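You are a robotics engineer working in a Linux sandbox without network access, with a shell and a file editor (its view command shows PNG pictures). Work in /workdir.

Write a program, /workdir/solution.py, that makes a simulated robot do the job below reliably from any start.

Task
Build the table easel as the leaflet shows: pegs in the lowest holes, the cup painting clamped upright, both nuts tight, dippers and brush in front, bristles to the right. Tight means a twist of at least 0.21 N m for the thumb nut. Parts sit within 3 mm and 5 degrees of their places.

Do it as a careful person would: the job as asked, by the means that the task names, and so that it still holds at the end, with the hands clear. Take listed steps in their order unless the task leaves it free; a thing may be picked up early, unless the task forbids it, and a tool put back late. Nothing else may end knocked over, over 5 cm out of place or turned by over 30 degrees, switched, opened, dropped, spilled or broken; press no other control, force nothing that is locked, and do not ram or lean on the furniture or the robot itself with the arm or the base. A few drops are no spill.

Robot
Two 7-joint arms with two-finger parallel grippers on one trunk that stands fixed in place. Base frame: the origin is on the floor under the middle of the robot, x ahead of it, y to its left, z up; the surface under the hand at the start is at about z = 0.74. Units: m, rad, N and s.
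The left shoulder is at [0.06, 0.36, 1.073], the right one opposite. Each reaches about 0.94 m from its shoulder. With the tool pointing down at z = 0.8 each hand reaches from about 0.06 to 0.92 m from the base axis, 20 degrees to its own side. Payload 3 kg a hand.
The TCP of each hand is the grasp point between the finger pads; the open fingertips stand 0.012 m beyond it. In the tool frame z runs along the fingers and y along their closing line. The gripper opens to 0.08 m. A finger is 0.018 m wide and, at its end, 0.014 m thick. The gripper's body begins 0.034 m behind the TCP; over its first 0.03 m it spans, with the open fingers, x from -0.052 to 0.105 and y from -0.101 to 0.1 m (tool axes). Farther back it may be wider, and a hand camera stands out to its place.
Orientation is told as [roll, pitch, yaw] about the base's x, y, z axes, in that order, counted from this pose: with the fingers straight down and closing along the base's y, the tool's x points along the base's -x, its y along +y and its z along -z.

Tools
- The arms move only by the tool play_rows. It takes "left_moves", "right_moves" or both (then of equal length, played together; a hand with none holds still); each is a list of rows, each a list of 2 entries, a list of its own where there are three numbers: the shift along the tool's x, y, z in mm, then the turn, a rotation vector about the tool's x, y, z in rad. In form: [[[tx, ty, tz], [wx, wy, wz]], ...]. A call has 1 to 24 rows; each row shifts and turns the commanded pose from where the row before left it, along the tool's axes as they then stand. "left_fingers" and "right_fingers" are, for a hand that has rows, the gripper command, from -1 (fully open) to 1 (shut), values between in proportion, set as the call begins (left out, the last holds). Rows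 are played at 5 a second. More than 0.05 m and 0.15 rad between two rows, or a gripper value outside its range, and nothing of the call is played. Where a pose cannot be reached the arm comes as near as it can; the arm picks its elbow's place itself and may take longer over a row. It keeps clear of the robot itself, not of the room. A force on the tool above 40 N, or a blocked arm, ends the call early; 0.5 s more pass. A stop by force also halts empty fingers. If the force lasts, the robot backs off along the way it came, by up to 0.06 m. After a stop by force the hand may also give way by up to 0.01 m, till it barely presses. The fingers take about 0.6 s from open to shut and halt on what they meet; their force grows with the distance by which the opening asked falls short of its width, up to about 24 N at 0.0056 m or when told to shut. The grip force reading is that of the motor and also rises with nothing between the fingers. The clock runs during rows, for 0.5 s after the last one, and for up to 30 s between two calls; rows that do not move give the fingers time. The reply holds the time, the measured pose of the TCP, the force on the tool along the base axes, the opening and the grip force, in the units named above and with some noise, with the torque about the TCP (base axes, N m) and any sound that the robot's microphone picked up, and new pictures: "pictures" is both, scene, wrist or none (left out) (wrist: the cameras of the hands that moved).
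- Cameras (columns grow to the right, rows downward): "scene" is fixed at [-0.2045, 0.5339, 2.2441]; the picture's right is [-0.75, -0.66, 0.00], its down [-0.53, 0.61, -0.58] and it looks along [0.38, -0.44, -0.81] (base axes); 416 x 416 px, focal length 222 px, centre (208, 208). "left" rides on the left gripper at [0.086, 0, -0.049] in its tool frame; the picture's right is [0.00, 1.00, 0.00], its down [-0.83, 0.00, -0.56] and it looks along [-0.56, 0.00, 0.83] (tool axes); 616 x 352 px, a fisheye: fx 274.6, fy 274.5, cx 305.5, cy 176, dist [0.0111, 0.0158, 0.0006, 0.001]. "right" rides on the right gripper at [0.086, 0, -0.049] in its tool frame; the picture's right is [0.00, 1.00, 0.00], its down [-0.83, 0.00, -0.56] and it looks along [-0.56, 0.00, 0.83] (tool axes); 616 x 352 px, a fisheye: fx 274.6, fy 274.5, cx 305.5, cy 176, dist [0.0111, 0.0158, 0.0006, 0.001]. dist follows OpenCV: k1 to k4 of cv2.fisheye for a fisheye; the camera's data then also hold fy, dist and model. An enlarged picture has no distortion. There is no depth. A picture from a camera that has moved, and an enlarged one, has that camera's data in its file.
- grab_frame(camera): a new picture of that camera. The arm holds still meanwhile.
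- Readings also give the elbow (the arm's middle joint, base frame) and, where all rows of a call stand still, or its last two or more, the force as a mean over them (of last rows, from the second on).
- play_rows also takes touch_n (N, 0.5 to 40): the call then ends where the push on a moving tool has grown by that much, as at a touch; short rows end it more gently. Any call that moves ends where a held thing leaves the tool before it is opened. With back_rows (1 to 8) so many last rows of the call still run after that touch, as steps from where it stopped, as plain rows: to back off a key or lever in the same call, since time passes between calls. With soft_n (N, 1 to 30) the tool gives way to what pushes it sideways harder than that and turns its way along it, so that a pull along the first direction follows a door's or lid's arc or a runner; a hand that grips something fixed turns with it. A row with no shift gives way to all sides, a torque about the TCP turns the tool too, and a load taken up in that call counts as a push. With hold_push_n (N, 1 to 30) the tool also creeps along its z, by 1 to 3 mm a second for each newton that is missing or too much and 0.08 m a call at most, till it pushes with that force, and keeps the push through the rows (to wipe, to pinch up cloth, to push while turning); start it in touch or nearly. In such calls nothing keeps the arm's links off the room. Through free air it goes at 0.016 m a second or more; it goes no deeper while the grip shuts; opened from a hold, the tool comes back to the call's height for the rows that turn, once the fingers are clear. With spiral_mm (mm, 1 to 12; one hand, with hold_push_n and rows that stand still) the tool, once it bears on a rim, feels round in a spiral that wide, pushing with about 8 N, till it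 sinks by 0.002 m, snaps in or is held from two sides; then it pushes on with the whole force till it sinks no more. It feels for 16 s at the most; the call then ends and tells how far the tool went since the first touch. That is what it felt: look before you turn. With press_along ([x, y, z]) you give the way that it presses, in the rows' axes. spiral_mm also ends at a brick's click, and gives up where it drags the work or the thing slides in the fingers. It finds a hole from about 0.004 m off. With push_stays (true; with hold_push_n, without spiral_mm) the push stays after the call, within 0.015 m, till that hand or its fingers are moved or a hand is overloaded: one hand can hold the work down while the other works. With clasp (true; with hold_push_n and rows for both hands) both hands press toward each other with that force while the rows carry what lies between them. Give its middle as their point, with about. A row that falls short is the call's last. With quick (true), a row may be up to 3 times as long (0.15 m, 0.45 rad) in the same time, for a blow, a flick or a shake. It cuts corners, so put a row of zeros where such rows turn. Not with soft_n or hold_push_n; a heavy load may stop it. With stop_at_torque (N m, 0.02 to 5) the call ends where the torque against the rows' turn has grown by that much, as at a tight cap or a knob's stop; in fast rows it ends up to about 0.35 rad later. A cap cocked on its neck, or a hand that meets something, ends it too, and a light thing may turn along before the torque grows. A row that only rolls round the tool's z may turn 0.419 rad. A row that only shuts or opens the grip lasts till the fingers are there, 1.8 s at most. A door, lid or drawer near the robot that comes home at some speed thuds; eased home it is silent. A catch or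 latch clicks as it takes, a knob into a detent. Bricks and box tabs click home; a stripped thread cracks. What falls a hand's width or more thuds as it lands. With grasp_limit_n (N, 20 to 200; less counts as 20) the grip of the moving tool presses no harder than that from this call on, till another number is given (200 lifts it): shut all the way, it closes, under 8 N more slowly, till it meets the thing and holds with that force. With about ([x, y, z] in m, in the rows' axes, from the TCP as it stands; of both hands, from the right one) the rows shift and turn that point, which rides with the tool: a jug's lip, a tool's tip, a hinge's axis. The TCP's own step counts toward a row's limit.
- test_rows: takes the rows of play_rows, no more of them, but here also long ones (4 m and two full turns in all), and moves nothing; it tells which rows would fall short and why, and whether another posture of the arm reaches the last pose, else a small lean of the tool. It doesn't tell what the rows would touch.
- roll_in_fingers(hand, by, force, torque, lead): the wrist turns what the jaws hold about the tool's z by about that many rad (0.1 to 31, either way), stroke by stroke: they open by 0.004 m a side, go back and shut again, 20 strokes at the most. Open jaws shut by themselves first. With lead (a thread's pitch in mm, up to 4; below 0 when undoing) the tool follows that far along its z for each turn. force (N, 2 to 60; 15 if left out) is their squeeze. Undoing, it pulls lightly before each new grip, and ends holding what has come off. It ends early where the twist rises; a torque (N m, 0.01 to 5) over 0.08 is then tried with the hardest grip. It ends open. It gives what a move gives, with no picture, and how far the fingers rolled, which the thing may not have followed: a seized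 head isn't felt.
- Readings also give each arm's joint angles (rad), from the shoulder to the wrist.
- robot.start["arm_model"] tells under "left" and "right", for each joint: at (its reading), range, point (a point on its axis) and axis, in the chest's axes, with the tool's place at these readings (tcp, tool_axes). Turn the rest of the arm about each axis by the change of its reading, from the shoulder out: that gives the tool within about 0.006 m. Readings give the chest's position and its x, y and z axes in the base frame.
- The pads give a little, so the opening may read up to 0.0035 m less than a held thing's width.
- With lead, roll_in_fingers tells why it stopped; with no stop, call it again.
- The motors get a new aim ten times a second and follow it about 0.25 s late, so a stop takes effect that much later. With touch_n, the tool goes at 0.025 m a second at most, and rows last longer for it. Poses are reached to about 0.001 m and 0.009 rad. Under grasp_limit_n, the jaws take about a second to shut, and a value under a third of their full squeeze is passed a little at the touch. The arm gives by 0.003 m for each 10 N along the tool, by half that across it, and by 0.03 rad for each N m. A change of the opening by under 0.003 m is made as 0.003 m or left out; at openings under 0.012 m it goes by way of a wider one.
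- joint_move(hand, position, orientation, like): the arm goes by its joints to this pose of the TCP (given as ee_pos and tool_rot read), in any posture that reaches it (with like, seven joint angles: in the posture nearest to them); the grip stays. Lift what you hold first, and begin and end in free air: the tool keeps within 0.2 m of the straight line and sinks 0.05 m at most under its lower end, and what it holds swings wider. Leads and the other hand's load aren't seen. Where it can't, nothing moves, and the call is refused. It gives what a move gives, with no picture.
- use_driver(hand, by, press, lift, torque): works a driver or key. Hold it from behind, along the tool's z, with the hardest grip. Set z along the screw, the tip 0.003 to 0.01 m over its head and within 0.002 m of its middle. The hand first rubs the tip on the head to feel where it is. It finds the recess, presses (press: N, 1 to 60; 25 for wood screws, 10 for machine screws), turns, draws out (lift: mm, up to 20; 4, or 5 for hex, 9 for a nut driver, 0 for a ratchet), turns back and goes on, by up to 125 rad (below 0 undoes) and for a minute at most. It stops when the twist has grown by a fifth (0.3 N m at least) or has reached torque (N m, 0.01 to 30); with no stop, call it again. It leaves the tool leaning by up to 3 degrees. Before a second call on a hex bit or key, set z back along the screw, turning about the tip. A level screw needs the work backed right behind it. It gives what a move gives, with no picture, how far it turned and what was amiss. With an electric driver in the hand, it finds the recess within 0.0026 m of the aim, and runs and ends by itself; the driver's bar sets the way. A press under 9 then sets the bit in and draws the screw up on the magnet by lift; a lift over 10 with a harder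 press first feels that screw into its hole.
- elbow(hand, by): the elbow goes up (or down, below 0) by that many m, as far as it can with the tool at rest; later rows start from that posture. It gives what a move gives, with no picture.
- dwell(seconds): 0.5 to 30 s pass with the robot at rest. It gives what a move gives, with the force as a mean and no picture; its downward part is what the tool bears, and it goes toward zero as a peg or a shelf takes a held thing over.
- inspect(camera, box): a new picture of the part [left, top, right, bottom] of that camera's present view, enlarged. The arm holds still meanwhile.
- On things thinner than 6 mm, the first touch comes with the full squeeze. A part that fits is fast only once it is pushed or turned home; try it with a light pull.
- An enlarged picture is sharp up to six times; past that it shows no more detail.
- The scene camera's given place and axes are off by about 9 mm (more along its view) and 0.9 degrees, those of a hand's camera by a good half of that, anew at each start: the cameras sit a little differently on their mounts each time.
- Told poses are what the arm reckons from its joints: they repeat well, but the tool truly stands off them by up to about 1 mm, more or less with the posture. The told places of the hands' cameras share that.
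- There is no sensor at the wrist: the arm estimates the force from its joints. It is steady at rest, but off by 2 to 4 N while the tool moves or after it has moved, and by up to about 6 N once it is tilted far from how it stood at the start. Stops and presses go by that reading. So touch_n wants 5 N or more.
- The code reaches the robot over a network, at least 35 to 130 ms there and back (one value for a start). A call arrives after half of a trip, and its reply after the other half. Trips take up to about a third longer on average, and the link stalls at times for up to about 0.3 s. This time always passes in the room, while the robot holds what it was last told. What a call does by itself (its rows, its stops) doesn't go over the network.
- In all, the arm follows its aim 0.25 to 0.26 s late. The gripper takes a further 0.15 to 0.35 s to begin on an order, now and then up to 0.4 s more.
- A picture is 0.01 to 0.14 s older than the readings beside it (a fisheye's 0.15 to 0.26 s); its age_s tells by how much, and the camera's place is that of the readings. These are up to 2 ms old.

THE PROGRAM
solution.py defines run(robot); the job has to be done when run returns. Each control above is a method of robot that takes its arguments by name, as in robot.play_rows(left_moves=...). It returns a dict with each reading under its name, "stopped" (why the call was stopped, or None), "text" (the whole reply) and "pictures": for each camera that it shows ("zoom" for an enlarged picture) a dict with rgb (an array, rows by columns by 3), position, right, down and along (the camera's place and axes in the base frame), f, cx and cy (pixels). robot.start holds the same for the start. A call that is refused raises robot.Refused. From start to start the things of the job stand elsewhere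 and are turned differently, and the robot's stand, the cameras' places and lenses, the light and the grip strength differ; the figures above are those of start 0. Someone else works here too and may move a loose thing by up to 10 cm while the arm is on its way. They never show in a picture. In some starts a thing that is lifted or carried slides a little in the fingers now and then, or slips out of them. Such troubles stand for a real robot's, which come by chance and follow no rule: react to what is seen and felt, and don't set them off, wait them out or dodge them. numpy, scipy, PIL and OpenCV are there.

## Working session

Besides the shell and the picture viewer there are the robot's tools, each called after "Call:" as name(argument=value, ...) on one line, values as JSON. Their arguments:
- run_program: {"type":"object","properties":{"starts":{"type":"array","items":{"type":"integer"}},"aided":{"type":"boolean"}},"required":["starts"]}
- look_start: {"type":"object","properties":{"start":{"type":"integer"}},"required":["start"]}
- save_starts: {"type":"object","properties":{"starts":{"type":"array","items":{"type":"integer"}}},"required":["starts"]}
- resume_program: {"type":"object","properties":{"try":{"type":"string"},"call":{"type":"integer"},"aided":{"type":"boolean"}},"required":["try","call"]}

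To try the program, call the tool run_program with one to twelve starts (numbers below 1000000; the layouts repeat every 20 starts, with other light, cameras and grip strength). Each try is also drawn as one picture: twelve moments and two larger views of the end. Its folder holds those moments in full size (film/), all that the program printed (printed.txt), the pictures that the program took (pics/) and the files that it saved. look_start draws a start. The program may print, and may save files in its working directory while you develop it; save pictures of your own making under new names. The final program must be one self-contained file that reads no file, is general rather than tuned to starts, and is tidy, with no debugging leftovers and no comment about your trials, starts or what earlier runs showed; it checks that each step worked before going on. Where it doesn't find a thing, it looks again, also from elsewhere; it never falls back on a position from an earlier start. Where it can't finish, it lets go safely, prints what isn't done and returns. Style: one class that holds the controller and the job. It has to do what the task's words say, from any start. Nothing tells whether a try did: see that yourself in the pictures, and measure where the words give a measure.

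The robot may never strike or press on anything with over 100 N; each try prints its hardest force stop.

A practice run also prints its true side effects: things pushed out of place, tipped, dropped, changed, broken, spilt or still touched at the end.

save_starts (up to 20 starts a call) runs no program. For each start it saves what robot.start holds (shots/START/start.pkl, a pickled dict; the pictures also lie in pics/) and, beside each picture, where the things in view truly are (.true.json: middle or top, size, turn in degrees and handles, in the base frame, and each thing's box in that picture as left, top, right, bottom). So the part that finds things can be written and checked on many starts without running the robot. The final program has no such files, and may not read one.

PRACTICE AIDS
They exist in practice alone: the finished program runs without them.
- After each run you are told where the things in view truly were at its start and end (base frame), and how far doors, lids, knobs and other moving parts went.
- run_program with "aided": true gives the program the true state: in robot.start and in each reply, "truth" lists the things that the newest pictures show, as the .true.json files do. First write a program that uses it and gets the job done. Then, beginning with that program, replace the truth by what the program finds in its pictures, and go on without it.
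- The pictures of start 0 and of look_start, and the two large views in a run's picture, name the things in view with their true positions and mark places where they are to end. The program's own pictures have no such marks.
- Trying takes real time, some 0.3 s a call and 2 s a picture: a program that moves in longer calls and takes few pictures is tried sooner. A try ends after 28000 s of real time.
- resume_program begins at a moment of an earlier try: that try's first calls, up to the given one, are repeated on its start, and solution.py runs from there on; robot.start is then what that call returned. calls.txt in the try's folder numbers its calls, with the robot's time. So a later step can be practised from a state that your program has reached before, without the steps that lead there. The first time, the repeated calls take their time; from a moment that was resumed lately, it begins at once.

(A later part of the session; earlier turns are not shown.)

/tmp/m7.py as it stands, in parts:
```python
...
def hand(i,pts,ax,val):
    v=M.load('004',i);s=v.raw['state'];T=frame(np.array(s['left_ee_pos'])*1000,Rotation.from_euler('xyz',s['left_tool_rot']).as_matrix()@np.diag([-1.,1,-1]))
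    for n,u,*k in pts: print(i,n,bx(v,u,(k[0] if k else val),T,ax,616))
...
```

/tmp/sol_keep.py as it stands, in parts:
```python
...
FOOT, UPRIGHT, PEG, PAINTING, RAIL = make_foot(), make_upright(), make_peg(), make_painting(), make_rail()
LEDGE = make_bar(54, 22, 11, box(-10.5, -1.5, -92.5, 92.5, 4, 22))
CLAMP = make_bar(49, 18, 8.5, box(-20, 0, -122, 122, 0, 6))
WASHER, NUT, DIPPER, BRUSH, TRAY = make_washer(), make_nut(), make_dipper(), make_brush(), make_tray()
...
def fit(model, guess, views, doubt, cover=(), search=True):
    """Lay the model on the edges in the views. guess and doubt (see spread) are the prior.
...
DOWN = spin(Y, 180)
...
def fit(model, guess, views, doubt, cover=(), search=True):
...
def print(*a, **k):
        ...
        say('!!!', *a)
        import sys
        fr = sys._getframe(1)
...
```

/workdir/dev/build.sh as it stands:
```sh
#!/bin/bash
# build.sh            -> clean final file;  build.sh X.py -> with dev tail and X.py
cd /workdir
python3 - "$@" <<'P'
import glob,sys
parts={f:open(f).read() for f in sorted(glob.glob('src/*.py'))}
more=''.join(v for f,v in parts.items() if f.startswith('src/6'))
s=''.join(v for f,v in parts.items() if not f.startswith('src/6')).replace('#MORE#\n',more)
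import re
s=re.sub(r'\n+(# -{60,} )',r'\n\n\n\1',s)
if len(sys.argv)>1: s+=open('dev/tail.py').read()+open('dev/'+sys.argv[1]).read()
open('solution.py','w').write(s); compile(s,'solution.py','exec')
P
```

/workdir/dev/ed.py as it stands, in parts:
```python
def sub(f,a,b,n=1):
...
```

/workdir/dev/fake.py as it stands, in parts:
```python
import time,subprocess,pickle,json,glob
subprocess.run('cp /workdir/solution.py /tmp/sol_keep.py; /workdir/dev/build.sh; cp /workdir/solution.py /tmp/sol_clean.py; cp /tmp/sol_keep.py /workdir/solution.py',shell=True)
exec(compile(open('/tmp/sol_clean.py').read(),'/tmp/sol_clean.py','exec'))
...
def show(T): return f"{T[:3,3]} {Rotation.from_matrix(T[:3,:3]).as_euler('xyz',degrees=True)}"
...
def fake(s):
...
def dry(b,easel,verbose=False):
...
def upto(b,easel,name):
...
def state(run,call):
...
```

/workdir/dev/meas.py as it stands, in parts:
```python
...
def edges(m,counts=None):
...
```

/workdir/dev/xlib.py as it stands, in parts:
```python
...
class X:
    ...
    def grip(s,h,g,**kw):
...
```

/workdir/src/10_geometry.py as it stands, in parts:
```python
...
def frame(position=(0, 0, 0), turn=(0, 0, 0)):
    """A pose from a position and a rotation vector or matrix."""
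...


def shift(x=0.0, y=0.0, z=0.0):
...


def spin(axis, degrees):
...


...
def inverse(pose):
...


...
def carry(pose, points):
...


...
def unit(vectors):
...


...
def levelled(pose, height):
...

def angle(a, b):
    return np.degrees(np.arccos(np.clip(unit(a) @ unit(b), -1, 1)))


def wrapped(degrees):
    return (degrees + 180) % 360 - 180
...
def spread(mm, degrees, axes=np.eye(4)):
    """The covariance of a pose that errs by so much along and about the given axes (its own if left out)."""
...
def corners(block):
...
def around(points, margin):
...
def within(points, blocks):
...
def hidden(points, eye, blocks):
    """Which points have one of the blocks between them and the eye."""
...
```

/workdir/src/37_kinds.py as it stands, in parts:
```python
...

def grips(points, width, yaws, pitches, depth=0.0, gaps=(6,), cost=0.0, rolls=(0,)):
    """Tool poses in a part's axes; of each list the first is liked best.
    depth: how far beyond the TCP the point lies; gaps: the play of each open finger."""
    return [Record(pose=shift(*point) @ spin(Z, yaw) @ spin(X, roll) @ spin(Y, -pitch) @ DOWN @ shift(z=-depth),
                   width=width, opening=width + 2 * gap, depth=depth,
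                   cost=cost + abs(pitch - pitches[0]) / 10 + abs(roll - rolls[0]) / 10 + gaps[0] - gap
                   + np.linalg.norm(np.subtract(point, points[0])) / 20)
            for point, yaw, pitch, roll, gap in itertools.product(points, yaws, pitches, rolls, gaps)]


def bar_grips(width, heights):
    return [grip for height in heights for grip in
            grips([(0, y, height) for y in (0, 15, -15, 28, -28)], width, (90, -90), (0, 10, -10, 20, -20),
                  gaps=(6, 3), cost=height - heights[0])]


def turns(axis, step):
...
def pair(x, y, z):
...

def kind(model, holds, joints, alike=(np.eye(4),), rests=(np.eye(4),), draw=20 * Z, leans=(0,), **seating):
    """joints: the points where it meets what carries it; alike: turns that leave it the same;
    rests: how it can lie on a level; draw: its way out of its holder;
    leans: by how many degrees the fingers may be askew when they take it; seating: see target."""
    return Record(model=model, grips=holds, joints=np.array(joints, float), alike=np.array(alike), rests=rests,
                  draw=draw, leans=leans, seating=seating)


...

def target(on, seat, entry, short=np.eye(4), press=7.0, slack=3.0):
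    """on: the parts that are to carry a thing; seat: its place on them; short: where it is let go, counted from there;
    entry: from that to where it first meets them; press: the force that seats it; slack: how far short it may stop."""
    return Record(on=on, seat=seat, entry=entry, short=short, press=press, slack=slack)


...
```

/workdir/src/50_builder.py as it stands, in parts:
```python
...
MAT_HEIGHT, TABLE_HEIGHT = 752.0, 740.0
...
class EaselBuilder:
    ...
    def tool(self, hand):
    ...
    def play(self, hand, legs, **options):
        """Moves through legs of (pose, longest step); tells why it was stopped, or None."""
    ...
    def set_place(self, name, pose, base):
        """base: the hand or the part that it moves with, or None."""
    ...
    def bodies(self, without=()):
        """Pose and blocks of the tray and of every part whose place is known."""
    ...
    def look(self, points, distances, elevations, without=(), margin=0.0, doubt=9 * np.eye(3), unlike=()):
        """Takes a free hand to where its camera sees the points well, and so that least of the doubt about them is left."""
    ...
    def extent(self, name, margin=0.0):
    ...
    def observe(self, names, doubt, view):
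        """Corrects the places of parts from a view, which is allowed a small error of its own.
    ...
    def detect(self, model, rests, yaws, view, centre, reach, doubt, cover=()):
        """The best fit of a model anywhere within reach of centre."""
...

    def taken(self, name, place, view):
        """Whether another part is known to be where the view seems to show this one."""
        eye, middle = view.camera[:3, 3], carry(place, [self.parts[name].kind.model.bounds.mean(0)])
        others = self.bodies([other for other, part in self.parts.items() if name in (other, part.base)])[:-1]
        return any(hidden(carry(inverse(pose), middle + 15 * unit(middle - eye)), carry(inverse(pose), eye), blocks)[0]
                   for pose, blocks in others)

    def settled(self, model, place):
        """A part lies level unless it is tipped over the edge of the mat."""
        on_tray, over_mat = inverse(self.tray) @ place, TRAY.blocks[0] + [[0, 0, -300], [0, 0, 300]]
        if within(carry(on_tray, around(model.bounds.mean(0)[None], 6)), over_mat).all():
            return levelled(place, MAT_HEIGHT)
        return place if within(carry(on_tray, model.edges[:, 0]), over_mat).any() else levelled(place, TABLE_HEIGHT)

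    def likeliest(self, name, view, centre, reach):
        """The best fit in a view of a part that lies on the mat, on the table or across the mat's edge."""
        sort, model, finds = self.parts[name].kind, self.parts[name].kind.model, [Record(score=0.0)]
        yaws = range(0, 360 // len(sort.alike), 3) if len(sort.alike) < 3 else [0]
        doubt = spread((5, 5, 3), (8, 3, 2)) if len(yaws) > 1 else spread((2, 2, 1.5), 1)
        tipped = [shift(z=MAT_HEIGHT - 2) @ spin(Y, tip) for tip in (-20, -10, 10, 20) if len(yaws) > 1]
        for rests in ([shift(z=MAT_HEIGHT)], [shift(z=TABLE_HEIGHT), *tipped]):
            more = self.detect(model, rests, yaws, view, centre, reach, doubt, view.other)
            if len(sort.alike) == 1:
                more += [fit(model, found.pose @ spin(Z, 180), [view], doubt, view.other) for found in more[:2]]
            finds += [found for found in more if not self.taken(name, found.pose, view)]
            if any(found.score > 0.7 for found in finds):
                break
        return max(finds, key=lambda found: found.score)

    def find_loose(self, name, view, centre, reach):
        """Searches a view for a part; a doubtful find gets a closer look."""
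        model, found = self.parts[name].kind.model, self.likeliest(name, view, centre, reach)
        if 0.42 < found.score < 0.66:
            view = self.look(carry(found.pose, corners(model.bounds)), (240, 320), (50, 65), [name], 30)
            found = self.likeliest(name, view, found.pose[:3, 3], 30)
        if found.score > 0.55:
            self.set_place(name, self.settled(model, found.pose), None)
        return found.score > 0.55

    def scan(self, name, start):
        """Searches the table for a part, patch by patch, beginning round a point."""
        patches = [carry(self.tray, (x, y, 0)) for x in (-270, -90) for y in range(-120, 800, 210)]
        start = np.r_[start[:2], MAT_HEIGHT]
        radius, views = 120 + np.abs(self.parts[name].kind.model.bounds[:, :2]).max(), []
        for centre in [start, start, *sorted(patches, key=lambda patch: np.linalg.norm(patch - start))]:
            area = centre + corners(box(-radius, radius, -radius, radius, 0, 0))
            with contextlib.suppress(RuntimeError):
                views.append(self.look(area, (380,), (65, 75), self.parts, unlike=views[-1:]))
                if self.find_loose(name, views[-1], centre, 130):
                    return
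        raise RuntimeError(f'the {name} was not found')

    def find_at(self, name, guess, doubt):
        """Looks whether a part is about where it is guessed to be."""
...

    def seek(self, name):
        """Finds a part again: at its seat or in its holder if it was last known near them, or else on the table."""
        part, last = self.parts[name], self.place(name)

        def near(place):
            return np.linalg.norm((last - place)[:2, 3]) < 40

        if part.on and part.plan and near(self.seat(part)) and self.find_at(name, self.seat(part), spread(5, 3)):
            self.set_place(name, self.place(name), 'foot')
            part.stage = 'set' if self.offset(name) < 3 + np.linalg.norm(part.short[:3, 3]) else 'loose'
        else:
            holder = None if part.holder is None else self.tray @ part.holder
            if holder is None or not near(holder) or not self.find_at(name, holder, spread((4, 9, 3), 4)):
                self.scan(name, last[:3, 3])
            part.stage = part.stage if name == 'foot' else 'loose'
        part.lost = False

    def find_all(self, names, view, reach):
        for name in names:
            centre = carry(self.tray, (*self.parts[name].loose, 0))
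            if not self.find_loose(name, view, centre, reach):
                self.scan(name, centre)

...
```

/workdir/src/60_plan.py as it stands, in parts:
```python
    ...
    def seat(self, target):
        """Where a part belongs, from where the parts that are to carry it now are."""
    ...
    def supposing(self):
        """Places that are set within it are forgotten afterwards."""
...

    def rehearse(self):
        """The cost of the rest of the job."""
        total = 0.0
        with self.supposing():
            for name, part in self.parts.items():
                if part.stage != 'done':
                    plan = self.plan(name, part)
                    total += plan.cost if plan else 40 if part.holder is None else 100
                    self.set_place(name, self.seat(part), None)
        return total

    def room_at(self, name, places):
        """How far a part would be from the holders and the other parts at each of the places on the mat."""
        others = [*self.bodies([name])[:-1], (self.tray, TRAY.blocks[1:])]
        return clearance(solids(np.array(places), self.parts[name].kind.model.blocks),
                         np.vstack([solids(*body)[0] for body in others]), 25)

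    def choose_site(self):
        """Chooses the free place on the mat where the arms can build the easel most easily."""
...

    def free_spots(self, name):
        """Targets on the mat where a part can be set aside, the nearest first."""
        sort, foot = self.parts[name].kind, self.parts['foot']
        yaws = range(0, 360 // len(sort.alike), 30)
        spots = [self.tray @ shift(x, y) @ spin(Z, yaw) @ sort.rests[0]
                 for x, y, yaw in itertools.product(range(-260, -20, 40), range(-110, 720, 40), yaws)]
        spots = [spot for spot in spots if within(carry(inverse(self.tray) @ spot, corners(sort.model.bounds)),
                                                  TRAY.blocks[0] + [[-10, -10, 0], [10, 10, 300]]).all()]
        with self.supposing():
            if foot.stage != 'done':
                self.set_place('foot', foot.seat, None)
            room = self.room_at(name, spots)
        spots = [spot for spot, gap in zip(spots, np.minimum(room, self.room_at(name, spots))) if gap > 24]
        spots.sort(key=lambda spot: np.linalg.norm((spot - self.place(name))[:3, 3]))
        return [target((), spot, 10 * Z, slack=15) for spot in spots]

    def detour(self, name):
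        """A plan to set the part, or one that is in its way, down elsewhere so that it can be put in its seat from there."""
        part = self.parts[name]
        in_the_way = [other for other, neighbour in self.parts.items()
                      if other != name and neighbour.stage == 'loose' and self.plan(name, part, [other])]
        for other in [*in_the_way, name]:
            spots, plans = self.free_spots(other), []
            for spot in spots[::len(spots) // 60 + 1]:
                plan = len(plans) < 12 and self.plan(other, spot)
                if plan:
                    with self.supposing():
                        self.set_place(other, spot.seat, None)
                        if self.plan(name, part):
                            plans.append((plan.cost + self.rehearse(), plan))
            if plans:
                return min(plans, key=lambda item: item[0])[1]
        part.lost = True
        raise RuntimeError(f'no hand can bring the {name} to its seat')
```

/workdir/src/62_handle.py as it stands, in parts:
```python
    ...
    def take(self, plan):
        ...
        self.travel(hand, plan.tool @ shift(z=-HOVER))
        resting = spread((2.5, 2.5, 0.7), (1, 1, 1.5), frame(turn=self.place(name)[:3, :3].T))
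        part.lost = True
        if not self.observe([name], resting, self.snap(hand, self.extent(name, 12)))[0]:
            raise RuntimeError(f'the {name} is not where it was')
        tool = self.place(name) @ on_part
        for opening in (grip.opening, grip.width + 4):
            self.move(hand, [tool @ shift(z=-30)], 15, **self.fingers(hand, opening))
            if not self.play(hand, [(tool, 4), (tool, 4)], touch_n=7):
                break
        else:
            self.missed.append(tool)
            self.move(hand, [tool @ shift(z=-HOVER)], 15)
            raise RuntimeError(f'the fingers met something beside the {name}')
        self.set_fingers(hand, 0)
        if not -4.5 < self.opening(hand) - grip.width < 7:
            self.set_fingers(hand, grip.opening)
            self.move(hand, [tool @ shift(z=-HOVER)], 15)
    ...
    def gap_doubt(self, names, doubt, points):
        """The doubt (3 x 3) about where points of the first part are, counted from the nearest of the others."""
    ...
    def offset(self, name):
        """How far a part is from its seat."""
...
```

```bash
cd /workdir && cp -r src dev/src_042 && python3 - <<'E'
exec(open('/workdir/dev/ed.py').read())
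def between(f,a,b,new):
    f='/workdir/'+f;s=open(f).read();i=s.index(a);j=s.index(b,i);open(f,'w').write(s[:i]+new+s[j:])
sub('src/10_geometry.py','''def angle(a, b):
    return np.degrees(np.arccos(np.clip(unit(a) @ unit(b), -1, 1)))


''','')
# ---- kinds
between('src/37_kinds.py','def grips(','def bar_grips','''def grips(points, width, yaws, pitches, depth=0.0, gaps=(6,), cost=0.0, rolls=(0,), sink=0.0):
    """Tool poses in a part's axes; of each list the first is liked best. depth: how far beyond the TCP the point lies;
    gaps: the play of each open finger; sink: how much deeper to go so that the fingertips surely touch the ground."""
    return [Record(pose=shift(*point) @ spin(Z, yaw) @ spin(X, roll) @ spin(Y, -pitch) @ DOWN @ shift(z=-depth),
                   width=width, opening=width + 2 * gap, depth=depth, sink=sink,
                   cost=cost + abs(pitch - pitches[0]) / 10 + abs(roll - rolls[0]) / 10 + gaps[0] - gap
                   + np.linalg.norm(np.subtract(point, points[0])) / 20)
            for point, yaw, pitch, roll, gap in itertools.product(points, yaws, pitches, rolls, gaps)]


''')
between('src/37_kinds.py','def kind(','def target(','''def lying(model, turn):
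    """The pose in which a part, so turned, lies on a level with its middle over the origin."""
    points = carry(turn, np.vstack([corners(block) for block in model.blocks]))
    return shift(*-(points.min(0) + points.max(0))[:2] / 2, -points[:, 2].min()) @ turn


def kind(model, holds, joints, alike=(np.eye(4),), fallen=(), draw=20 * Z, leans=(0,), **seating):
    """joints: the points where it meets what carries it; alike: turns that leave it the same;
    fallen: how else it can lie after a fall; draw: its way out of its holder;
    leans: by how many degrees the fingers may be askew when they take it; seating: see target."""
    return Record(model=model, grips=holds, joints=np.array(joints, float), alike=np.array(alike), draw=draw, leans=leans,
                  rests=[lying(model, turn) for turn in (np.eye(4), *fallen)], seating=seating)


KINDS = {
    'foot': kind(FOOT, grips([(-30, 0, 21)], 47, (0, 180), (0, 10, -10, 20, -20), gaps=(7,))
                 + grips([(19.5, 40, 17), (19.5, -40, 17)], 63, (90, -90), (0, 10, -10, 20, -20), cost=3),
                 pair(35, 100, 31), press=12, slack=15),
    'upright': kind(UPRIGHT, grips([(0, 0, 200)], 24, (0,), (45, 40, 50, 35, 55), gaps=(8,))
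                    + grips([(0, 0, 185)], 24, (0,), (50, 45, 55, 60), depth=11, gaps=(7, 3), cost=15)
                    + grips([(0, 0, 185)], 16, (90,), (50, 45, 55, 40, 60), depth=7, gaps=(7, 3), cost=15),
                    pair(-8, 12, 0) + pair(8, 12, 0), turns(Z, 180), [spin(X, 90) @ spin(Z, 90), spin(X, 90)],
                    draw=36 * Z, press=26, slack=12),
    'peg': kind(PEG, grips([(-20, 0, 0), (-18, 0, 0)], 14, (0,), (23, 21, 25), depth=6)
                + grips([(-18, 0, 0), (-20, 0, 0)], 14, (0,), (23, 21, 25), depth=9.3, gaps=(6, 3), cost=15),
                pair(18, 3, 0), turns(X, 5), draw=-23 * X, short=shift(5) @ spin(Y, -3) @ shift(-14.5), press=0),
    'ledge': kind(LEDGE, bar_grips(54, (16, 25.5)), pair(11, 100, 0), slack=6),
    'painting': kind(PAINTING, grips([(0, y, 111) for y in (0, 15, -15, 30, -30)], 4, (90, -90),
                                     (0, 10, -10, 20, -20), depth=2, gaps=(12,)),
                     pair(0, 88, 0), draw=32 * Z, leans=range(-20, 21, 4), short=spin(Y, -1), slack=6),
    'clamp': kind(CLAMP, bar_grips(49, (15, 25)), pair(8.5, 100, 0), slack=8),
    'rail': kind(RAIL, bar_grips(24, (14.5, 18)), pair(0, 100, 0), turns(Z, 180), slack=6),
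    'washer': kind(WASHER, grips([(0, 0, 1.5)], 22, (0,), (10, 0, 20, 30), depth=8)
                   + grips([(0, 0, 1.5)], 22, (0,), (0,), depth=11.1, gaps=(6, 3), cost=15, sink=1.5),
                   [(0, 0, 0)], turns(Z, 15), short=shift(z=6), press=0, slack=5),
    'nut': kind(NUT, grips([(0, 0, 11)], 28, (0,), (0,), depth=5)
                + grips([(0, 0, 11)], 28, (0,), (15, 25, 35, 45), depth=7, gaps=(6, 3), cost=2),
                [(0, 0, 0)], turns(Z, 15), [spin(X, 45), spin(X, 90)], short=shift(z=6)),
    'dipper': kind(DIPPER, grips([(0, 0, 25)], 36, (0,), (20, 15, 25, 30, 45), depth=5, gaps=(5, 3)),
                   pair(-13, 13, 0) + pair(13, 13, 0), turns(Z, 15), [spin(X, 90)], slack=5),
    'brush': kind(BRUSH, grips([(0, y, 0) for y in (-5, 10, -20)], 9, (90, -90), (0,), depth=7, gaps=(5,),
                               rolls=(0, 24, -24, 27, -27))
                  + grips([(0, y, 0) for y in (-5, 10, -20)], 9, (90, -90), (0,), depth=8.3, cost=15, sink=1),
                  [(0, 72, 0), (0, -45, 0), (0, -110, 0)]),
}


''')
# ---- finding
between('src/50_builder.py','    def taken(','    def scan(','''    def taken(self, name, place, view):
        """Whether another part is known to be where the view seems to show this one."""
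        eye, middle = view.camera[:3, 3], carry(place, [self.parts[name].kind.model.bounds.mean(0)])
        others = self.bodies(['foot'] + [other for other, part in self.parts.items() if name in (other, part.base)])[:-1]
        return any(hidden(carry(inverse(pose), middle + 15 * unit(middle - eye)), carry(inverse(pose), eye), blocks)[0]
                   for pose, blocks in others)

    def settled(self, name, place):
        """A part lies level unless it is tipped over the edge of the mat."""
        sort, on_tray = self.parts[name].kind, inverse(self.tray) @ place
        rest = max(sort.rests, key=lambda rest: rest[2, :3] @ place[2, :3])
        over_mat = TRAY.blocks[0] + [[0, 0, -300], [0, 0, 300]]
        if within(carry(on_tray, around(sort.model.bounds.mean(0)[None], 6)), over_mat).all():
            return levelled(place @ inverse(rest), MAT_HEIGHT) @ rest
        if within(carry(on_tray, sort.model.edges[:, 0]), over_mat).any():
            return place
        return levelled(place @ inverse(rest), TABLE_HEIGHT) @ rest

    def likeliest(self, name, view, centre, reach):
        """The best fit in a view of a part that lies on the mat, on the table or across the mat's edge.
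        One that has been in the hand may also lie on its side or on another part."""
        sort, fallen, finds = self.parts[name].kind, bool(self.parts[name].plan), [Record(score=0.0)]
        tipped = [shift(z=MAT_HEIGHT - 2) @ spin(Y, tip) for tip in (-20, -10, 10, 20)]
        levels = [[shift(z=MAT_HEIGHT)], [shift(z=TABLE_HEIGHT), *tipped]] + fallen * [[shift(z=MAT_HEIGHT + 16)]]
        for grounds, rest in itertools.product(levels, sort.rests if fallen else sort.rests[:1]):
            likes = np.isclose((rest @ sort.alike @ inverse(rest))[:, 2, 2], 1).sum()
            if likes < 3:
                yaws, doubt = range(0, 360 // likes, 3), spread((5, 5, 3), (8, 3, 2), inverse(rest))
            else:
                yaws, doubt, grounds = [0], spread((2, 2, 1.5), 1), grounds[:1]
            more = self.detect(sort.model, [ground @ rest for ground in grounds], yaws, view, centre, reach, doubt, view.other)
            if likes == 1:
                more += [fit(sort.model, found.pose @ inverse(rest) @ spin(Z, 180) @ rest, [view], doubt, view.other)
                         for found in more[:2]]
            finds += [found for found in more if not self.taken(name, found.pose, view)]
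            if any(found.score > 0.7 for found in finds):
                break
        return max(finds, key=lambda found: found.score)

    def find_loose(self, name, view, centre, reach):
        """Searches a view for a part; a doubtful find gets a closer look."""
        part, found = self.parts[name], self.likeliest(name, view, centre, reach)
        if 0.42 < found.score < 0.66:
            points = carry(found.pose, corners(part.kind.model.bounds))
            view = self.look(points, (240, 320), (50, 65), [name], 30)
            found = self.likeliest(name, view, points.mean(0), 30)
        if found.score > 0.55:
            self.set_place(name, found.pose if part.plan else self.settled(name, found.pose), None)
        return found.score > 0.55

    def pin_down(self, name):
        """Looks at a part from more sides: the one view that found it tells little about its depth."""
        model, place, views = self.parts[name].kind.model, self.place(name), []
        ray = np.r_[unit(carry(inverse(place), self.last_eye) - model.bounds.mean(0)), 0, 0, 0]
        doubt, points = spread(1.5, 3, frame(model.bounds.mean(0))) + 8 ** 2 * np.outer(ray, ray), self.extent(name)
        for _ in range(3):
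            views.append(self.look(points, (240, 320), (30, 45, 60), [name], 30, self.gap_doubt([name], doubt, points), views))
            doubt = self.observe([name], doubt, views[-1])[1]
        level = self.settled(name, self.place(name))
        if np.abs(carry(level - self.place(name), corners(model.bounds))[:, 2]).max() < 3.5:
            self.set_place(name, level, None)

''')
between('src/50_builder.py','    def seek(','    def find_all(','''    def seek(self, name):
        """Finds a part again: at its seat or in its holder if it was last known near them, or else on the table."""
        part, last = self.parts[name], self.place(name)
        holder = None if part.holder is None else self.tray @ part.holder

        def there(place, doubt):
            return np.linalg.norm((last - place)[:2, 3]) < 40 and self.find_at(name, place, doubt)

        seated = part.on and part.plan and there(self.seat(part), spread(5, 3))
        if not (seated or holder is not None and there(holder, spread((4, 9, 3), 4))
                or name == 'foot' and there(last, spread((12, 12, 1), (0.3, 0.3, 5)))):
            self.scan(name, last[:3, 3])
        if part.plan:
            self.pin_down(name)
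        if seated:
            self.set_place(name, self.place(name), 'foot')
        if name != 'foot':
            part.stage = 'set' if seated and self.offset(name) < 3 + np.linalg.norm(part.short[:3, 3]) else 'loose'
        part.lost = False

''')
# ---- planning
between('src/60_plan.py','    def rehearse(','    def room_at(','''    def movable_after(self, name):
        """The parts of later steps that can be set aside."""
        names = list(self.parts)
        return [other for other in names[names.index(name) + 1:] if self.parts[other].holder is None]

    def rehearse(self):
        """The cost of the rest of the job."""
        total = 0.0
        with self.supposing():
            for name, part in self.parts.items():
                if part.stage != 'done':
                    plan = self.plan(name, part)
                    if not plan:
                        total, plan = total + 25, self.plan(name, part, self.movable_after(name))
                    total += plan.cost if plan else 25 if part.holder is None else 200
                    self.set_place(name, self.seat(part), None)
        return total

''')
between('src/60_plan.py','    def free_spots(','        spots = [spot for spot in spots if within','''    def free_spots(self, name):
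        """Targets where a part can be set aside: its holder, or else places on the mat, the nearest first."""
        sort, foot = self.parts[name].kind, self.parts['foot']
        if self.parts[name].holder is not None and sort.model is not PEG:
            return [target((), self.tray @ self.parts[name].holder, sort.draw - 10 * Z, slack=6)]
        yaws = range(0, 360 if sort.model is PEG else 360 // len(sort.alike), 30)
        spots = [self.tray @ shift(x, y) @ spin(Z, yaw) @ sort.rests[0]
                 for x, y, yaw in itertools.product(range(-260, -20, 40), range(-110, 720, 40), yaws)]
''')
between('src/60_plan.py','    def detour(','''            if plans:''','''    def in_the_way(self, name):
        """The fewest parts that would have to go for a part to be brought to its seat; none if that would not help."""
        part, others = self.parts[name], self.movable_after(name)
        if not self.plan(name, part, others):
            return set()
        needed = set(others)
        for other in others:
            if self.plan(name, part, needed - {other}):
                needed.remove(other)
        return needed

    def detour(self, name):
        """A plan to set the part, or one that is in its way, down elsewhere so that it can be put in its seat from there."""
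        part, in_the_way = self.parts[name], self.in_the_way(name)
        for other in [*sorted(in_the_way), name]:
            spots, plans = self.free_spots(other), []
            for spot in spots[::len(spots) // 60 + 1]:
                plan = len(plans) < 12 and self.plan(other, spot)
                if plan:
                    with self.supposing():
                        self.set_place(other, spot.seat, None)
                        if self.plan(name, part, () if other == name else in_the_way - {other}):
                            plans.append((plan.cost + self.rehearse(), plan))
''')
# ---- handling
sub('src/62_handle.py',"""            if not self.play(hand, [(tool, 4), (tool, 4)], touch_n=7):
                break""","""            self.play(hand, [(tool @ shift(z=grip.sink), 4)] * 2, touch_n=7)
            if (inverse(tool) @ self.tool(hand))[2, 3] > -2.5:
                break""")
sub('src/62_handle.py',"""        part.lost = True
        raise RuntimeError(f'the {name} is not where it was put')""","""        part.lost = self.parts['foot'].lost = True
        raise RuntimeError(f'the {name} is not where it was put')""")
E
dev/build.sh x.py; cat > /tmp/t2.py <<'E'
exec(open('/workdir/dev/fake.py').read())
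b=state('042_start132',38);b.choose_site()
site=b.parts['foot'].seat;print(show(inverse(b.tray)@site))
out=dry(b,site);print(' '.join(f"{p.hand[0]}{p.cost:.0f}" if p else 'NONE' for p in out.values()))
upto(b,site,'right peg');t=time.time();print(b.in_the_way('right peg'));p=b.detour('right peg');print(p.name,show(inverse(b.tray)@p.target.seat),time.time()-t)
b=state('042_start129',353);p=b.plan('right washer',b.parts['right washer']);print(p and (p.cost,show(p.tool)))
E
python3 /tmp/t2.py
```

```text
[-215.  290.    0.] [ 0.  0. 30.]
l1 l9 l2 NONE r14 l11 r13 l3 l5 r3 r10 r2 r5 r2 r2 l10
{'left nut'}
left nut [-220.  690.    0.] [0. 0. 0.] 5.979493141174316
None
```

```bash
cd /workdir; wc -l src/* solution.py; cat dev/fake.py; cat /tmp/t2.py
```

```text
   172 src/10_geometry.py
    83 src/20_parts.py
   134 src/30_vision.py
    47 src/31_search.py
   134 src/35_arm.py
   108 src/37_kinds.py
   520 src/50_builder.py
   153 src/60_plan.py
   186 src/62_handle.py
   107 src/64_steps.py
  1775 solution.py
  3419 total
import time,subprocess,pickle,json,glob
subprocess.run('cp /workdir/solution.py /tmp/sol_keep.py; /workdir/dev/build.sh; cp /workdir/solution.py /tmp/sol_clean.py; cp /tmp/sol_keep.py /workdir/solution.py',shell=True)
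exec(compile(open('/tmp/sol_clean.py').read(),'/tmp/sol_clean.py','exec'))
np.set_printoptions(precision=2,suppress=True,linewidth=220)
def show(T): return f"{T[:3,3]} {Rotation.from_matrix(T[:3,:3]).as_euler('xyz',degrees=True)}"
def truth(s):
    out={}
    for h in('scene','left','right'):
        for t in json.load(open(f'/workdir/shots/{s}/pics/000_{h}.true.json'))['things']: out[(t['name'],tuple(t['centre']))]=t
    return list(out.values())
def fake(s):
    b=EaselBuilder(Record(start=pickle.load(open(f'/workdir/shots/{s}/start.pkl','rb'))));tr=truth(s)
    g=lambda n:[t for t in tr if t['name']==n]
    P=lambda t:shift(t['centre'][0]*1000,t['centre'][1]*1000,752)@spin(Z,t['yaw']+90)
    p=g('small cup painting')[0];u=g('easel upright')[0];b.tray=P(p)
    for n,part in b.parts.items():
        if part.holder is not None: b.set_place(n,b.tray@part.holder,None)
    for n,k in(('foot','easel foot'),('ledge','dark easel ledge'),('clamp','easel clamp bar'),('rail','easel head rail')): b.set_place(n,P(g(k)[0]),None)
    for n,k in(('nut','thumb nut'),('dipper','small steel dipper')):
        for side,t in zip(('right','left'),sorted(g(k),key=lambda t:-t['centre'][1])): b.set_place(f'{side} {n}',P(t),None)
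    return b
def dry(b,easel,verbose=False):
    out={};b.parts['foot'].seat=easel
    with b.supposing():
        for n,p in b.parts.items():
            out[n]=pl=b.plan(n,p);b.set_place(n,b.seat(p),None)
    return out
NAMES=['body1','body2','blackbox','stalk','link7','bump','camera','wrist1','wrist2','forearm','disc']+['fing']*6
def why(b,hand,name,tools,opening):
    arm=b.arms[hand];best=[]
    mv=np.hstack([arm_solids(arm,tools),solids(tools,finger_blocks(opening))])
    obs={n:solids(b.place(n),p.kind.model.blocks)[0] for n,p in b.parts.items() if n!=name and p.pose is not None}
    obs['tray']=solids(b.tray,TRAY.blocks)[0];obs['room']=solids(b.tray,ROOM_BLOCKS)[0]
    for k in range(mv.shape[1]):
        for n,o in obs.items():
            c=clearance(mv[:,k:k+1],o).min()
            if c<(3 if k>10 else 10): best.append((round(c,1),NAMES[k],n))
    return f"strain {strain(arm,tools).max():.2f} "+str([(float(a),x,y) for a,x,y in sorted(best)[:4]])
def upto(b,easel,name):
    for n,p in b.parts.items():
        if n==name: break
        b.set_place(n,easel if n=='foot' else b.seat(p),None);p.stage='done'
def state(run,call):
    b=EaselBuilder.__new__(EaselBuilder);d,_,_=pickle.load(open(glob.glob(f'/workdir/runs/{run}*/state_{call:04d}.pkl')[0],'rb'));vars(b).update(d)
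    site=b.parts['foot'].seat
    for item in LEAFLET: vars(b.parts[item.name]).update(vars(item))
    b.parts['foot'].seat=site
    return b
def lv(run,i):
    d=pickle.load(open(glob.glob(f'/workdir/runs/{run}*/v{i:03d}.pkl')[0],'rb'));v=Record(**d)
    v.image=d['image'].astype(np.float32)/255;return v
exec(open('/workdir/dev/fake.py').read())
b=state('042_start132',38);b.choose_site()
site=b.parts['foot'].seat;print(show(inverse(b.tray)@site))
out=dry(b,site);print(' '.join(f"{p.hand[0]}{p.cost:.0f}" if p else 'NONE' for p in out.values()))
upto(b,site,'right peg');t=time.time();print(b.in_the_way('right peg'));p=b.detour('right peg');print(p.name,show(inverse(b.tray)@p.target.seat),time.time()-t)
b=state('042_start129',353);p=b.plan('right washer',b.parts['right washer']);print(p and (p.cost,show(p.tool)))
```

```bash
cd /workdir; cat src/37_kinds.py src/60_plan.py
```

```text
# ---------------------------------------------------------------- how each part is handled

def grips(points, width, yaws, pitches, depth=0.0, gaps=(6,), cost=0.0, rolls=(0,), sink=0.0):
    """Tool poses in a part's axes; of each list the first is liked best. depth: how far beyond the TCP the point lies;
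    gaps: the play of each open finger; sink: how much deeper to go so that the fingertips surely touch the ground."""
    return [Record(pose=shift(*point) @ spin(Z, yaw) @ spin(X, roll) @ spin(Y, -pitch) @ DOWN @ shift(z=-depth),
                   width=width, opening=width + 2 * gap, depth=depth, sink=sink,
                   cost=cost + abs(pitch - pitches[0]) / 10 + abs(roll - rolls[0]) / 10 + gaps[0] - gap
                   + np.linalg.norm(np.subtract(point, points[0])) / 20)
            for point, yaw, pitch, roll, gap in itertools.product(points, yaws, pitches, rolls, gaps)]


def bar_grips(width, heights):
    return [grip for height in heights for grip in
            grips([(0, y, height) for y in (0, 15, -15, 28, -28)], width, (90, -90), (0, 10, -10, 20, -20),
                  gaps=(6, 3), cost=height - heights[0])]


def turns(axis, step):
    return [spin(axis, degrees) for degrees in range(0, 360, step)]


def pair(x, y, z):
    return [(x, y, z), (x, -y, z)]


def lying(model, turn):
    """The pose in which a part, so turned, lies on a level with its middle over the origin."""
    points = carry(turn, np.vstack([corners(block) for block in model.blocks]))
    return shift(*-(points.min(0) + points.max(0))[:2] / 2, -points[:, 2].min()) @ turn


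def kind(model, holds, joints, alike=(np.eye(4),), fallen=(), draw=20 * Z, leans=(0,), **seating):
    """joints: the points where it meets what carries it; alike: turns that leave it the same;
    fallen: how else it can lie after a fall; draw: its way out of its holder;
    leans: by how many degrees the fingers may be askew when they take it; seating: see target."""
    return Record(model=model, grips=holds, joints=np.array(joints, float), alike=np.array(alike), draw=draw, leans=leans,
                  rests=[lying(model, turn) for turn in (np.eye(4), *fallen)], seating=seating)


KINDS = {
    'foot': kind(FOOT, grips([(-30, 0, 21)], 47, (0, 180), (0, 10, -10, 20, -20), gaps=(7,))
                 + grips([(19.5, 40, 17), (19.5, -40, 17)], 63, (90, -90), (0, 10, -10, 20, -20), cost=3),
                 pair(35, 100, 31), press=12, slack=15),
    'upright': kind(UPRIGHT, grips([(0, 0, 200)], 24, (0,), (45, 40, 50, 35, 55), gaps=(8,))
                    + grips([(0, 0, 185)], 24, (0,), (50, 45, 55, 60), depth=11, gaps=(7, 3), cost=15)
                    + grips([(0, 0, 185)], 16, (90,), (50, 45, 55, 40, 60), depth=7, gaps=(7, 3), cost=15),
                    pair(-8, 12, 0) + pair(8, 12, 0), turns(Z, 180), [spin(X, 90) @ spin(Z, 90), spin(X, 90)],
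                    draw=36 * Z, press=26, slack=12),
    'peg': kind(PEG, grips([(-20, 0, 0), (-18, 0, 0)], 14, (0,), (23, 21, 25), depth=6)
                + grips([(-18, 0, 0), (-20, 0, 0)], 14, (0,), (23, 21, 25), depth=9.3, gaps=(6, 3), cost=15),
                pair(18, 3, 0), turns(X, 5), draw=-23 * X, short=shift(5) @ spin(Y, -3) @ shift(-14.5), press=0),
    'ledge': kind(LEDGE, bar_grips(54, (16, 25.5)), pair(11, 100, 0), slack=6),
    'painting': kind(PAINTING, grips([(0, y, 111) for y in (0, 15, -15, 30, -30)], 4, (90, -90),
                                     (0, 10, -10, 20, -20), depth=2, gaps=(12,)),
                     pair(0, 88, 0), draw=32 * Z, leans=range(-20, 21, 4), short=spin(Y, -1), slack=6),
    'clamp': kind(CLAMP, bar_grips(49, (15, 25)), pair(8.5, 100, 0), slack=8),
    'rail': kind(RAIL, bar_grips(24, (14.5, 18)), pair(0, 100, 0), turns(Z, 180), slack=6),
    'washer': kind(WASHER, grips([(0, 0, 1.5)], 22, (0,), (10, 0, 20, 30), depth=8)
                   + grips([(0, 0, 1.5)], 22, (0,), (0,), depth=11.1, gaps=(6, 3), cost=15, sink=1.5),
                   [(0, 0, 0)], turns(Z, 15), short=shift(z=6), press=0, slack=5),
    'nut': kind(NUT, grips([(0, 0, 11)], 28, (0,), (0,), depth=5)
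                + grips([(0, 0, 11)], 28, (0,), (15, 25, 35, 45), depth=7, gaps=(6, 3), cost=2),
                [(0, 0, 0)], turns(Z, 15), [spin(X, 45), spin(X, 90)], short=shift(z=6)),
    'dipper': kind(DIPPER, grips([(0, 0, 25)], 36, (0,), (20, 15, 25, 30, 45), depth=5, gaps=(5, 3)),
                   pair(-13, 13, 0) + pair(13, 13, 0), turns(Z, 15), [spin(X, 90)], slack=5),
    'brush': kind(BRUSH, grips([(0, y, 0) for y in (-5, 10, -20)], 9, (90, -90), (0,), depth=7, gaps=(5,),
                               rolls=(0, 24, -24, 27, -27))
                  + grips([(0, y, 0) for y in (-5, 10, -20)], 9, (90, -90), (0,), depth=8.3, cost=15, sink=1),
                  [(0, 72, 0), (0, -45, 0), (0, -110, 0)]),
}


def target(on, seat, entry, short=np.eye(4), press=7.0, slack=3.0):
    """on: the parts that are to carry a thing; seat: its place on them; short: where it is let go, counted from there;
    entry: from that to where it first meets them; press: the force that seats it; slack: how far short it may stop."""
    return Record(on=on, seat=seat, entry=entry, short=short, press=press, slack=slack)


def step(name, on, seat, entry, holder=None, loose=None):
    """holder: the part's place in a holder of the tray; loose: roughly where on the tray to search for it."""
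    sort = KINDS[name.split()[-1]]
    return Record(name=name, kind=sort, holder=holder, loose=loose, **vars(target(on, shift(*seat), entry, **sort.seating)))


UPRIGHTS = ('right upright', 'left upright')
LEAFLET = [
    step('foot', (), (0, 0, 0), 10 * Z, loose=(-150, 280)),
    step('right upright', ('foot',), (35, -100, 4), 26 * Z, holder=shift(-10, 560, 4)),
    step('left upright', ('foot',), (35, 100, 4), 26 * Z, holder=shift(-10, 660, 4)),
    step('right peg', ('right upright',), (-8, 0, 45), -10.5 * X, holder=shift(-84, 100, 16) @ spin(Y, -3)),
    step('left peg', ('left upright',), (-8, 0, 45), -10.5 * X, holder=shift(-84, 40, 16) @ spin(Y, -3)),
    step('ledge', UPRIGHTS, (-11, 0, 52), 191 * Z, loose=(-220, 590)),
    step('painting', ('ledge',), (-6, 0, 4), 18 * Z, holder=shift(0, 0, 0)),
    step('clamp', UPRIGHTS, (-8.5, 0, 178), 65 * Z, loose=(-150, 590)),
    step('rail', UPRIGHTS, (0, 0, 215), 28 * Z, loose=(-100, 590)),
    step('right washer', ('right upright',), (0, 0, 227), 10 * Z, holder=shift(-85, -30, 10)),
    step('left washer', ('left upright',), (0, 0, 227), 10 * Z, holder=shift(-85, -90, 10)),
    step('right nut', ('right upright',), (0, 0, 230), 7 * Z, loose=(-170, 70)),
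    step('left nut', ('left upright',), (0, 0, 230), 7 * Z, loose=(-170, 70)),
    step('right dipper', ('foot',), (-30, -40, 6), 12 * Z, loose=(-170, -60)),
    step('left dipper', ('foot',), (-30, 40, 6), 12 * Z, loose=(-170, -60)),
    step('brush', ('foot',), (-67, 0, 38), 5 * Z, holder=shift(-250, 10, 16.5)),
]
ROOM_BLOCKS = np.array([box(-420, 600, -700, 1300, -60, -11), box(60, 600, 100, 1000, -11, 130),
                        box(100, 600, 350, 1000, 0, 330), box(-1000, 600, 900, 1000, -60, 900)])

    # ------------------------------------------------------------ choosing a grip

    def effort(self, hand, runs, opening, fixed):
        """The cost of each run of tool poses: infinite where it is out of reach or has no room."""
        arm, length = self.arms[hand], runs.shape[1]
        worst = strain(arm, runs.reshape(-1, 4, 4)).reshape(-1, length).max(1)
        cost, reached = np.full(len(runs), np.inf), worst <= 1
        if reached.any():
            tools = runs[reached].reshape(-1, 4, 4)
            room = np.minimum(clearance(arm_solids(arm, tools), fixed, 14),
                              5 * clearance(solids(tools, finger_blocks(opening)), fixed, 3)).reshape(-1, length).min(1)
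            cost[reached] = np.where(room > 2, 6 * worst[reached] ** 2 + (14 - room) ** 2 / 12, np.inf)
        return cost + np.abs(twist(arm, runs[:, 0]) + arm.middle) / 200

    def taking(self, hand, name, grip, fixed):
        """The cost of taking a part with a grip, the tool's pose for it, and the like turn of the part that it holds."""
        sort = self.parts[name].kind
        askew = np.array([shift(z=grip.depth) @ spin(X, lean) @ shift(z=-grip.depth) for lean in sort.leans])
        tools = ((self.place(name) @ sort.alike @ grip.pose)[:, None] @ askew).reshape(-1, 4, 4)
        runs = np.stack([tools, tools @ shift(z=-25), tools @ shift(z=-HOVER), moved(tools, self.way_out(name))], 1)
        cost = self.effort(hand, runs, grip.opening, fixed) + np.tile(np.abs(sort.leans) / 2, len(sort.alike))
        for missed in self.missed:
            cost += 10 * (np.linalg.norm((tools - missed)[:, :3, 3], axis=1) < 8)
        return cost.min(), tools[np.argmin(cost)], sort.alike[np.argmin(cost) // len(askew)]

    def giving(self, hand, name, grip, target, fixed):
        """The cost of setting a part at a target with a grip, and which of its like turns is best for that."""
        alike, goal = self.parts[name].kind.alike, self.seat(target) @ target.short
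        tools, away = goal @ alike @ grip.pose, goal[:3, :3] @ (target.entry + 25 * unit(target.entry))
        runs = np.stack([moved(tools, share * away) for share in (0, 0.25, 0.5, 1)], 1)
        cost = self.effort(hand, runs, grip.opening, fixed)
        return cost.min(), alike[np.argmin(cost)]

    def way_out(self, name):
        """The shift that frees a part from its seat or its holder, or lifts it."""
        part, place = self.parts[name], self.place(name)
        if part.base in self.parts:
            return place[:3, :3] @ (part.short[:3, 3] + part.entry + 10 * unit(part.entry))
        if part.holder is not None and np.linalg.norm((place - self.tray @ part.holder)[:3, 3]) < 8:
            return place[:3, :3] @ part.kind.draw
        return 30 * Z

    def plan(self, name, target, without=()):
        """The best hand and grip to take a part from where it is to a target, or None."""
        fixed = {hand: self.surroundings(hand, [name, *without]) for hand in HANDS}
        best = Record(cost=np.inf)
        for hand, grip in itertools.product(HANDS, sorted(self.parts[name].kind.grips, key=lambda grip: grip.cost)):
            if grip.cost < best.cost:
                cost, tool, like = self.taking(hand, name, grip, fixed[hand])
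                if grip.cost + cost < best.cost:
                    more, turn = self.giving(hand, name, grip, target, fixed[hand])
                    if grip.cost + cost + more < best.cost:
                        best = Record(cost=grip.cost + cost + more, name=name, target=target, hand=hand, grip=grip,
                                      tool=tool, like=like, turn=turn, attempts=0)
        return best if best.cost < np.inf else None

    def seat(self, target):
        """Where a part belongs, from where the parts that are to carry it now are."""
        if len(target.on) < 2:
            return self.base_pose(target.on[0] if target.on else None) @ target.seat
        feet, tops = (np.array([carry(self.place(post), height * Z) for post in target.on]) for height in (0, 215))
        up = unit(tops.mean(0) - feet.mean(0))
        return frames([feet.mean(0)], [unit(np.cross(tops[1] - tops[0], up))], [up])[0] @ target.seat

    @contextlib.contextmanager
    def supposing(self):
        """Places that are set within it are forgotten afterwards."""
        kept = [(part, part.pose, part.base) for part in self.parts.values()]
        yield
        for part, pose, base in kept:
            part.pose, part.base = pose, base

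    def movable_after(self, name):
        """The parts of later steps that can be set aside."""
        names = list(self.parts)
        return [other for other in names[names.index(name) + 1:] if self.parts[other].holder is None]

    def rehearse(self):
        """The cost of the rest of the job."""
        total = 0.0
        with self.supposing():
            for name, part in self.parts.items():
                if part.stage != 'done':
                    plan = self.plan(name, part)
                    if not plan:
                        total, plan = total + 25, self.plan(name, part, self.movable_after(name))
                    total += plan.cost if plan else 25 if part.holder is None else 200
                    self.set_place(name, self.seat(part), None)
        return total

    def room_at(self, name, places):
        """How far a part would be from the holders and the other parts at each of the places on the mat."""
        others = [*self.bodies([name])[:-1], (self.tray, TRAY.blocks[1:])]
        return clearance(solids(np.array(places), self.parts[name].kind.model.blocks),
                         np.vstack([solids(*body)[0] for body in others]), 25)

    def choose_site(self):
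        """Chooses the free place on the mat where the arms can build the easel most easily."""
        sites = [self.tray @ shift(-215, y) @ spin(Z, yaw) for y in range(270, 390, 20) for yaw in (0, 15, 30)]
        costs = []
        for site, gap in zip(sites, self.room_at('foot', sites)):
            self.parts['foot'].seat = site
            costs.append(self.rehearse() + (25 - gap) / 3 if gap > 5 else np.inf)
        if min(costs) == np.inf:
            raise RuntimeError('there is no room to build the easel')
        self.parts['foot'].seat = sites[np.argmin(costs)]

    def free_spots(self, name):
        """Targets where a part can be set aside: its holder, or else places on the mat, the nearest first."""
        sort, foot = self.parts[name].kind, self.parts['foot']
        if self.parts[name].holder is not None and sort.model is not PEG:
            return [target((), self.tray @ self.parts[name].holder, sort.draw - 10 * Z, slack=6)]
        yaws = range(0, 360 if sort.model is PEG else 360 // len(sort.alike), 30)
        spots = [self.tray @ shift(x, y) @ spin(Z, yaw) @ sort.rests[0]
                 for x, y, yaw in itertools.product(range(-260, -20, 40), range(-110, 720, 40), yaws)]
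        spots = [spot for spot in spots if within(carry(inverse(self.tray) @ spot, corners(sort.model.bounds)),
                                                  TRAY.blocks[0] + [[-10, -10, 0], [10, 10, 300]]).all()]
        with self.supposing():
            if foot.stage != 'done':
                self.set_place('foot', foot.seat, None)
            room = self.room_at(name, spots)
        spots = [spot for spot, gap in zip(spots, np.minimum(room, self.room_at(name, spots))) if gap > 24]
        spots.sort(key=lambda spot: np.linalg.norm((spot - self.place(name))[:3, 3]))
        return [target((), spot, 10 * Z, slack=15) for spot in spots]

    def in_the_way(self, name):
        """The fewest parts that would have to go for a part to be brought to its seat; none if that would not help."""
        part, others = self.parts[name], self.movable_after(name)
        if not self.plan(name, part, others):
            return set()
        needed = set(others)
        for other in others:
            if self.plan(name, part, needed - {other}):
                needed.remove(other)
        return needed

    def detour(self, name):
        """A plan to set the part, or one that is in its way, down elsewhere so that it can be put in its seat from there."""
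        part, in_the_way = self.parts[name], self.in_the_way(name)
        for other in [*sorted(in_the_way), name]:
            spots, plans = self.free_spots(other), []
            for spot in spots[::len(spots) // 60 + 1]:
                plan = len(plans) < 12 and self.plan(other, spot)
                if plan:
                    with self.supposing():
                        self.set_place(other, spot.seat, None)
                        if self.plan(name, part, () if other == name else in_the_way - {other}):
                            plans.append((plan.cost + self.rehearse(), plan))
            if plans:
                return min(plans, key=lambda item: item[0])[1]
        part.lost = True
        raise RuntimeError(f'no hand can bring the {name} to its seat')
```

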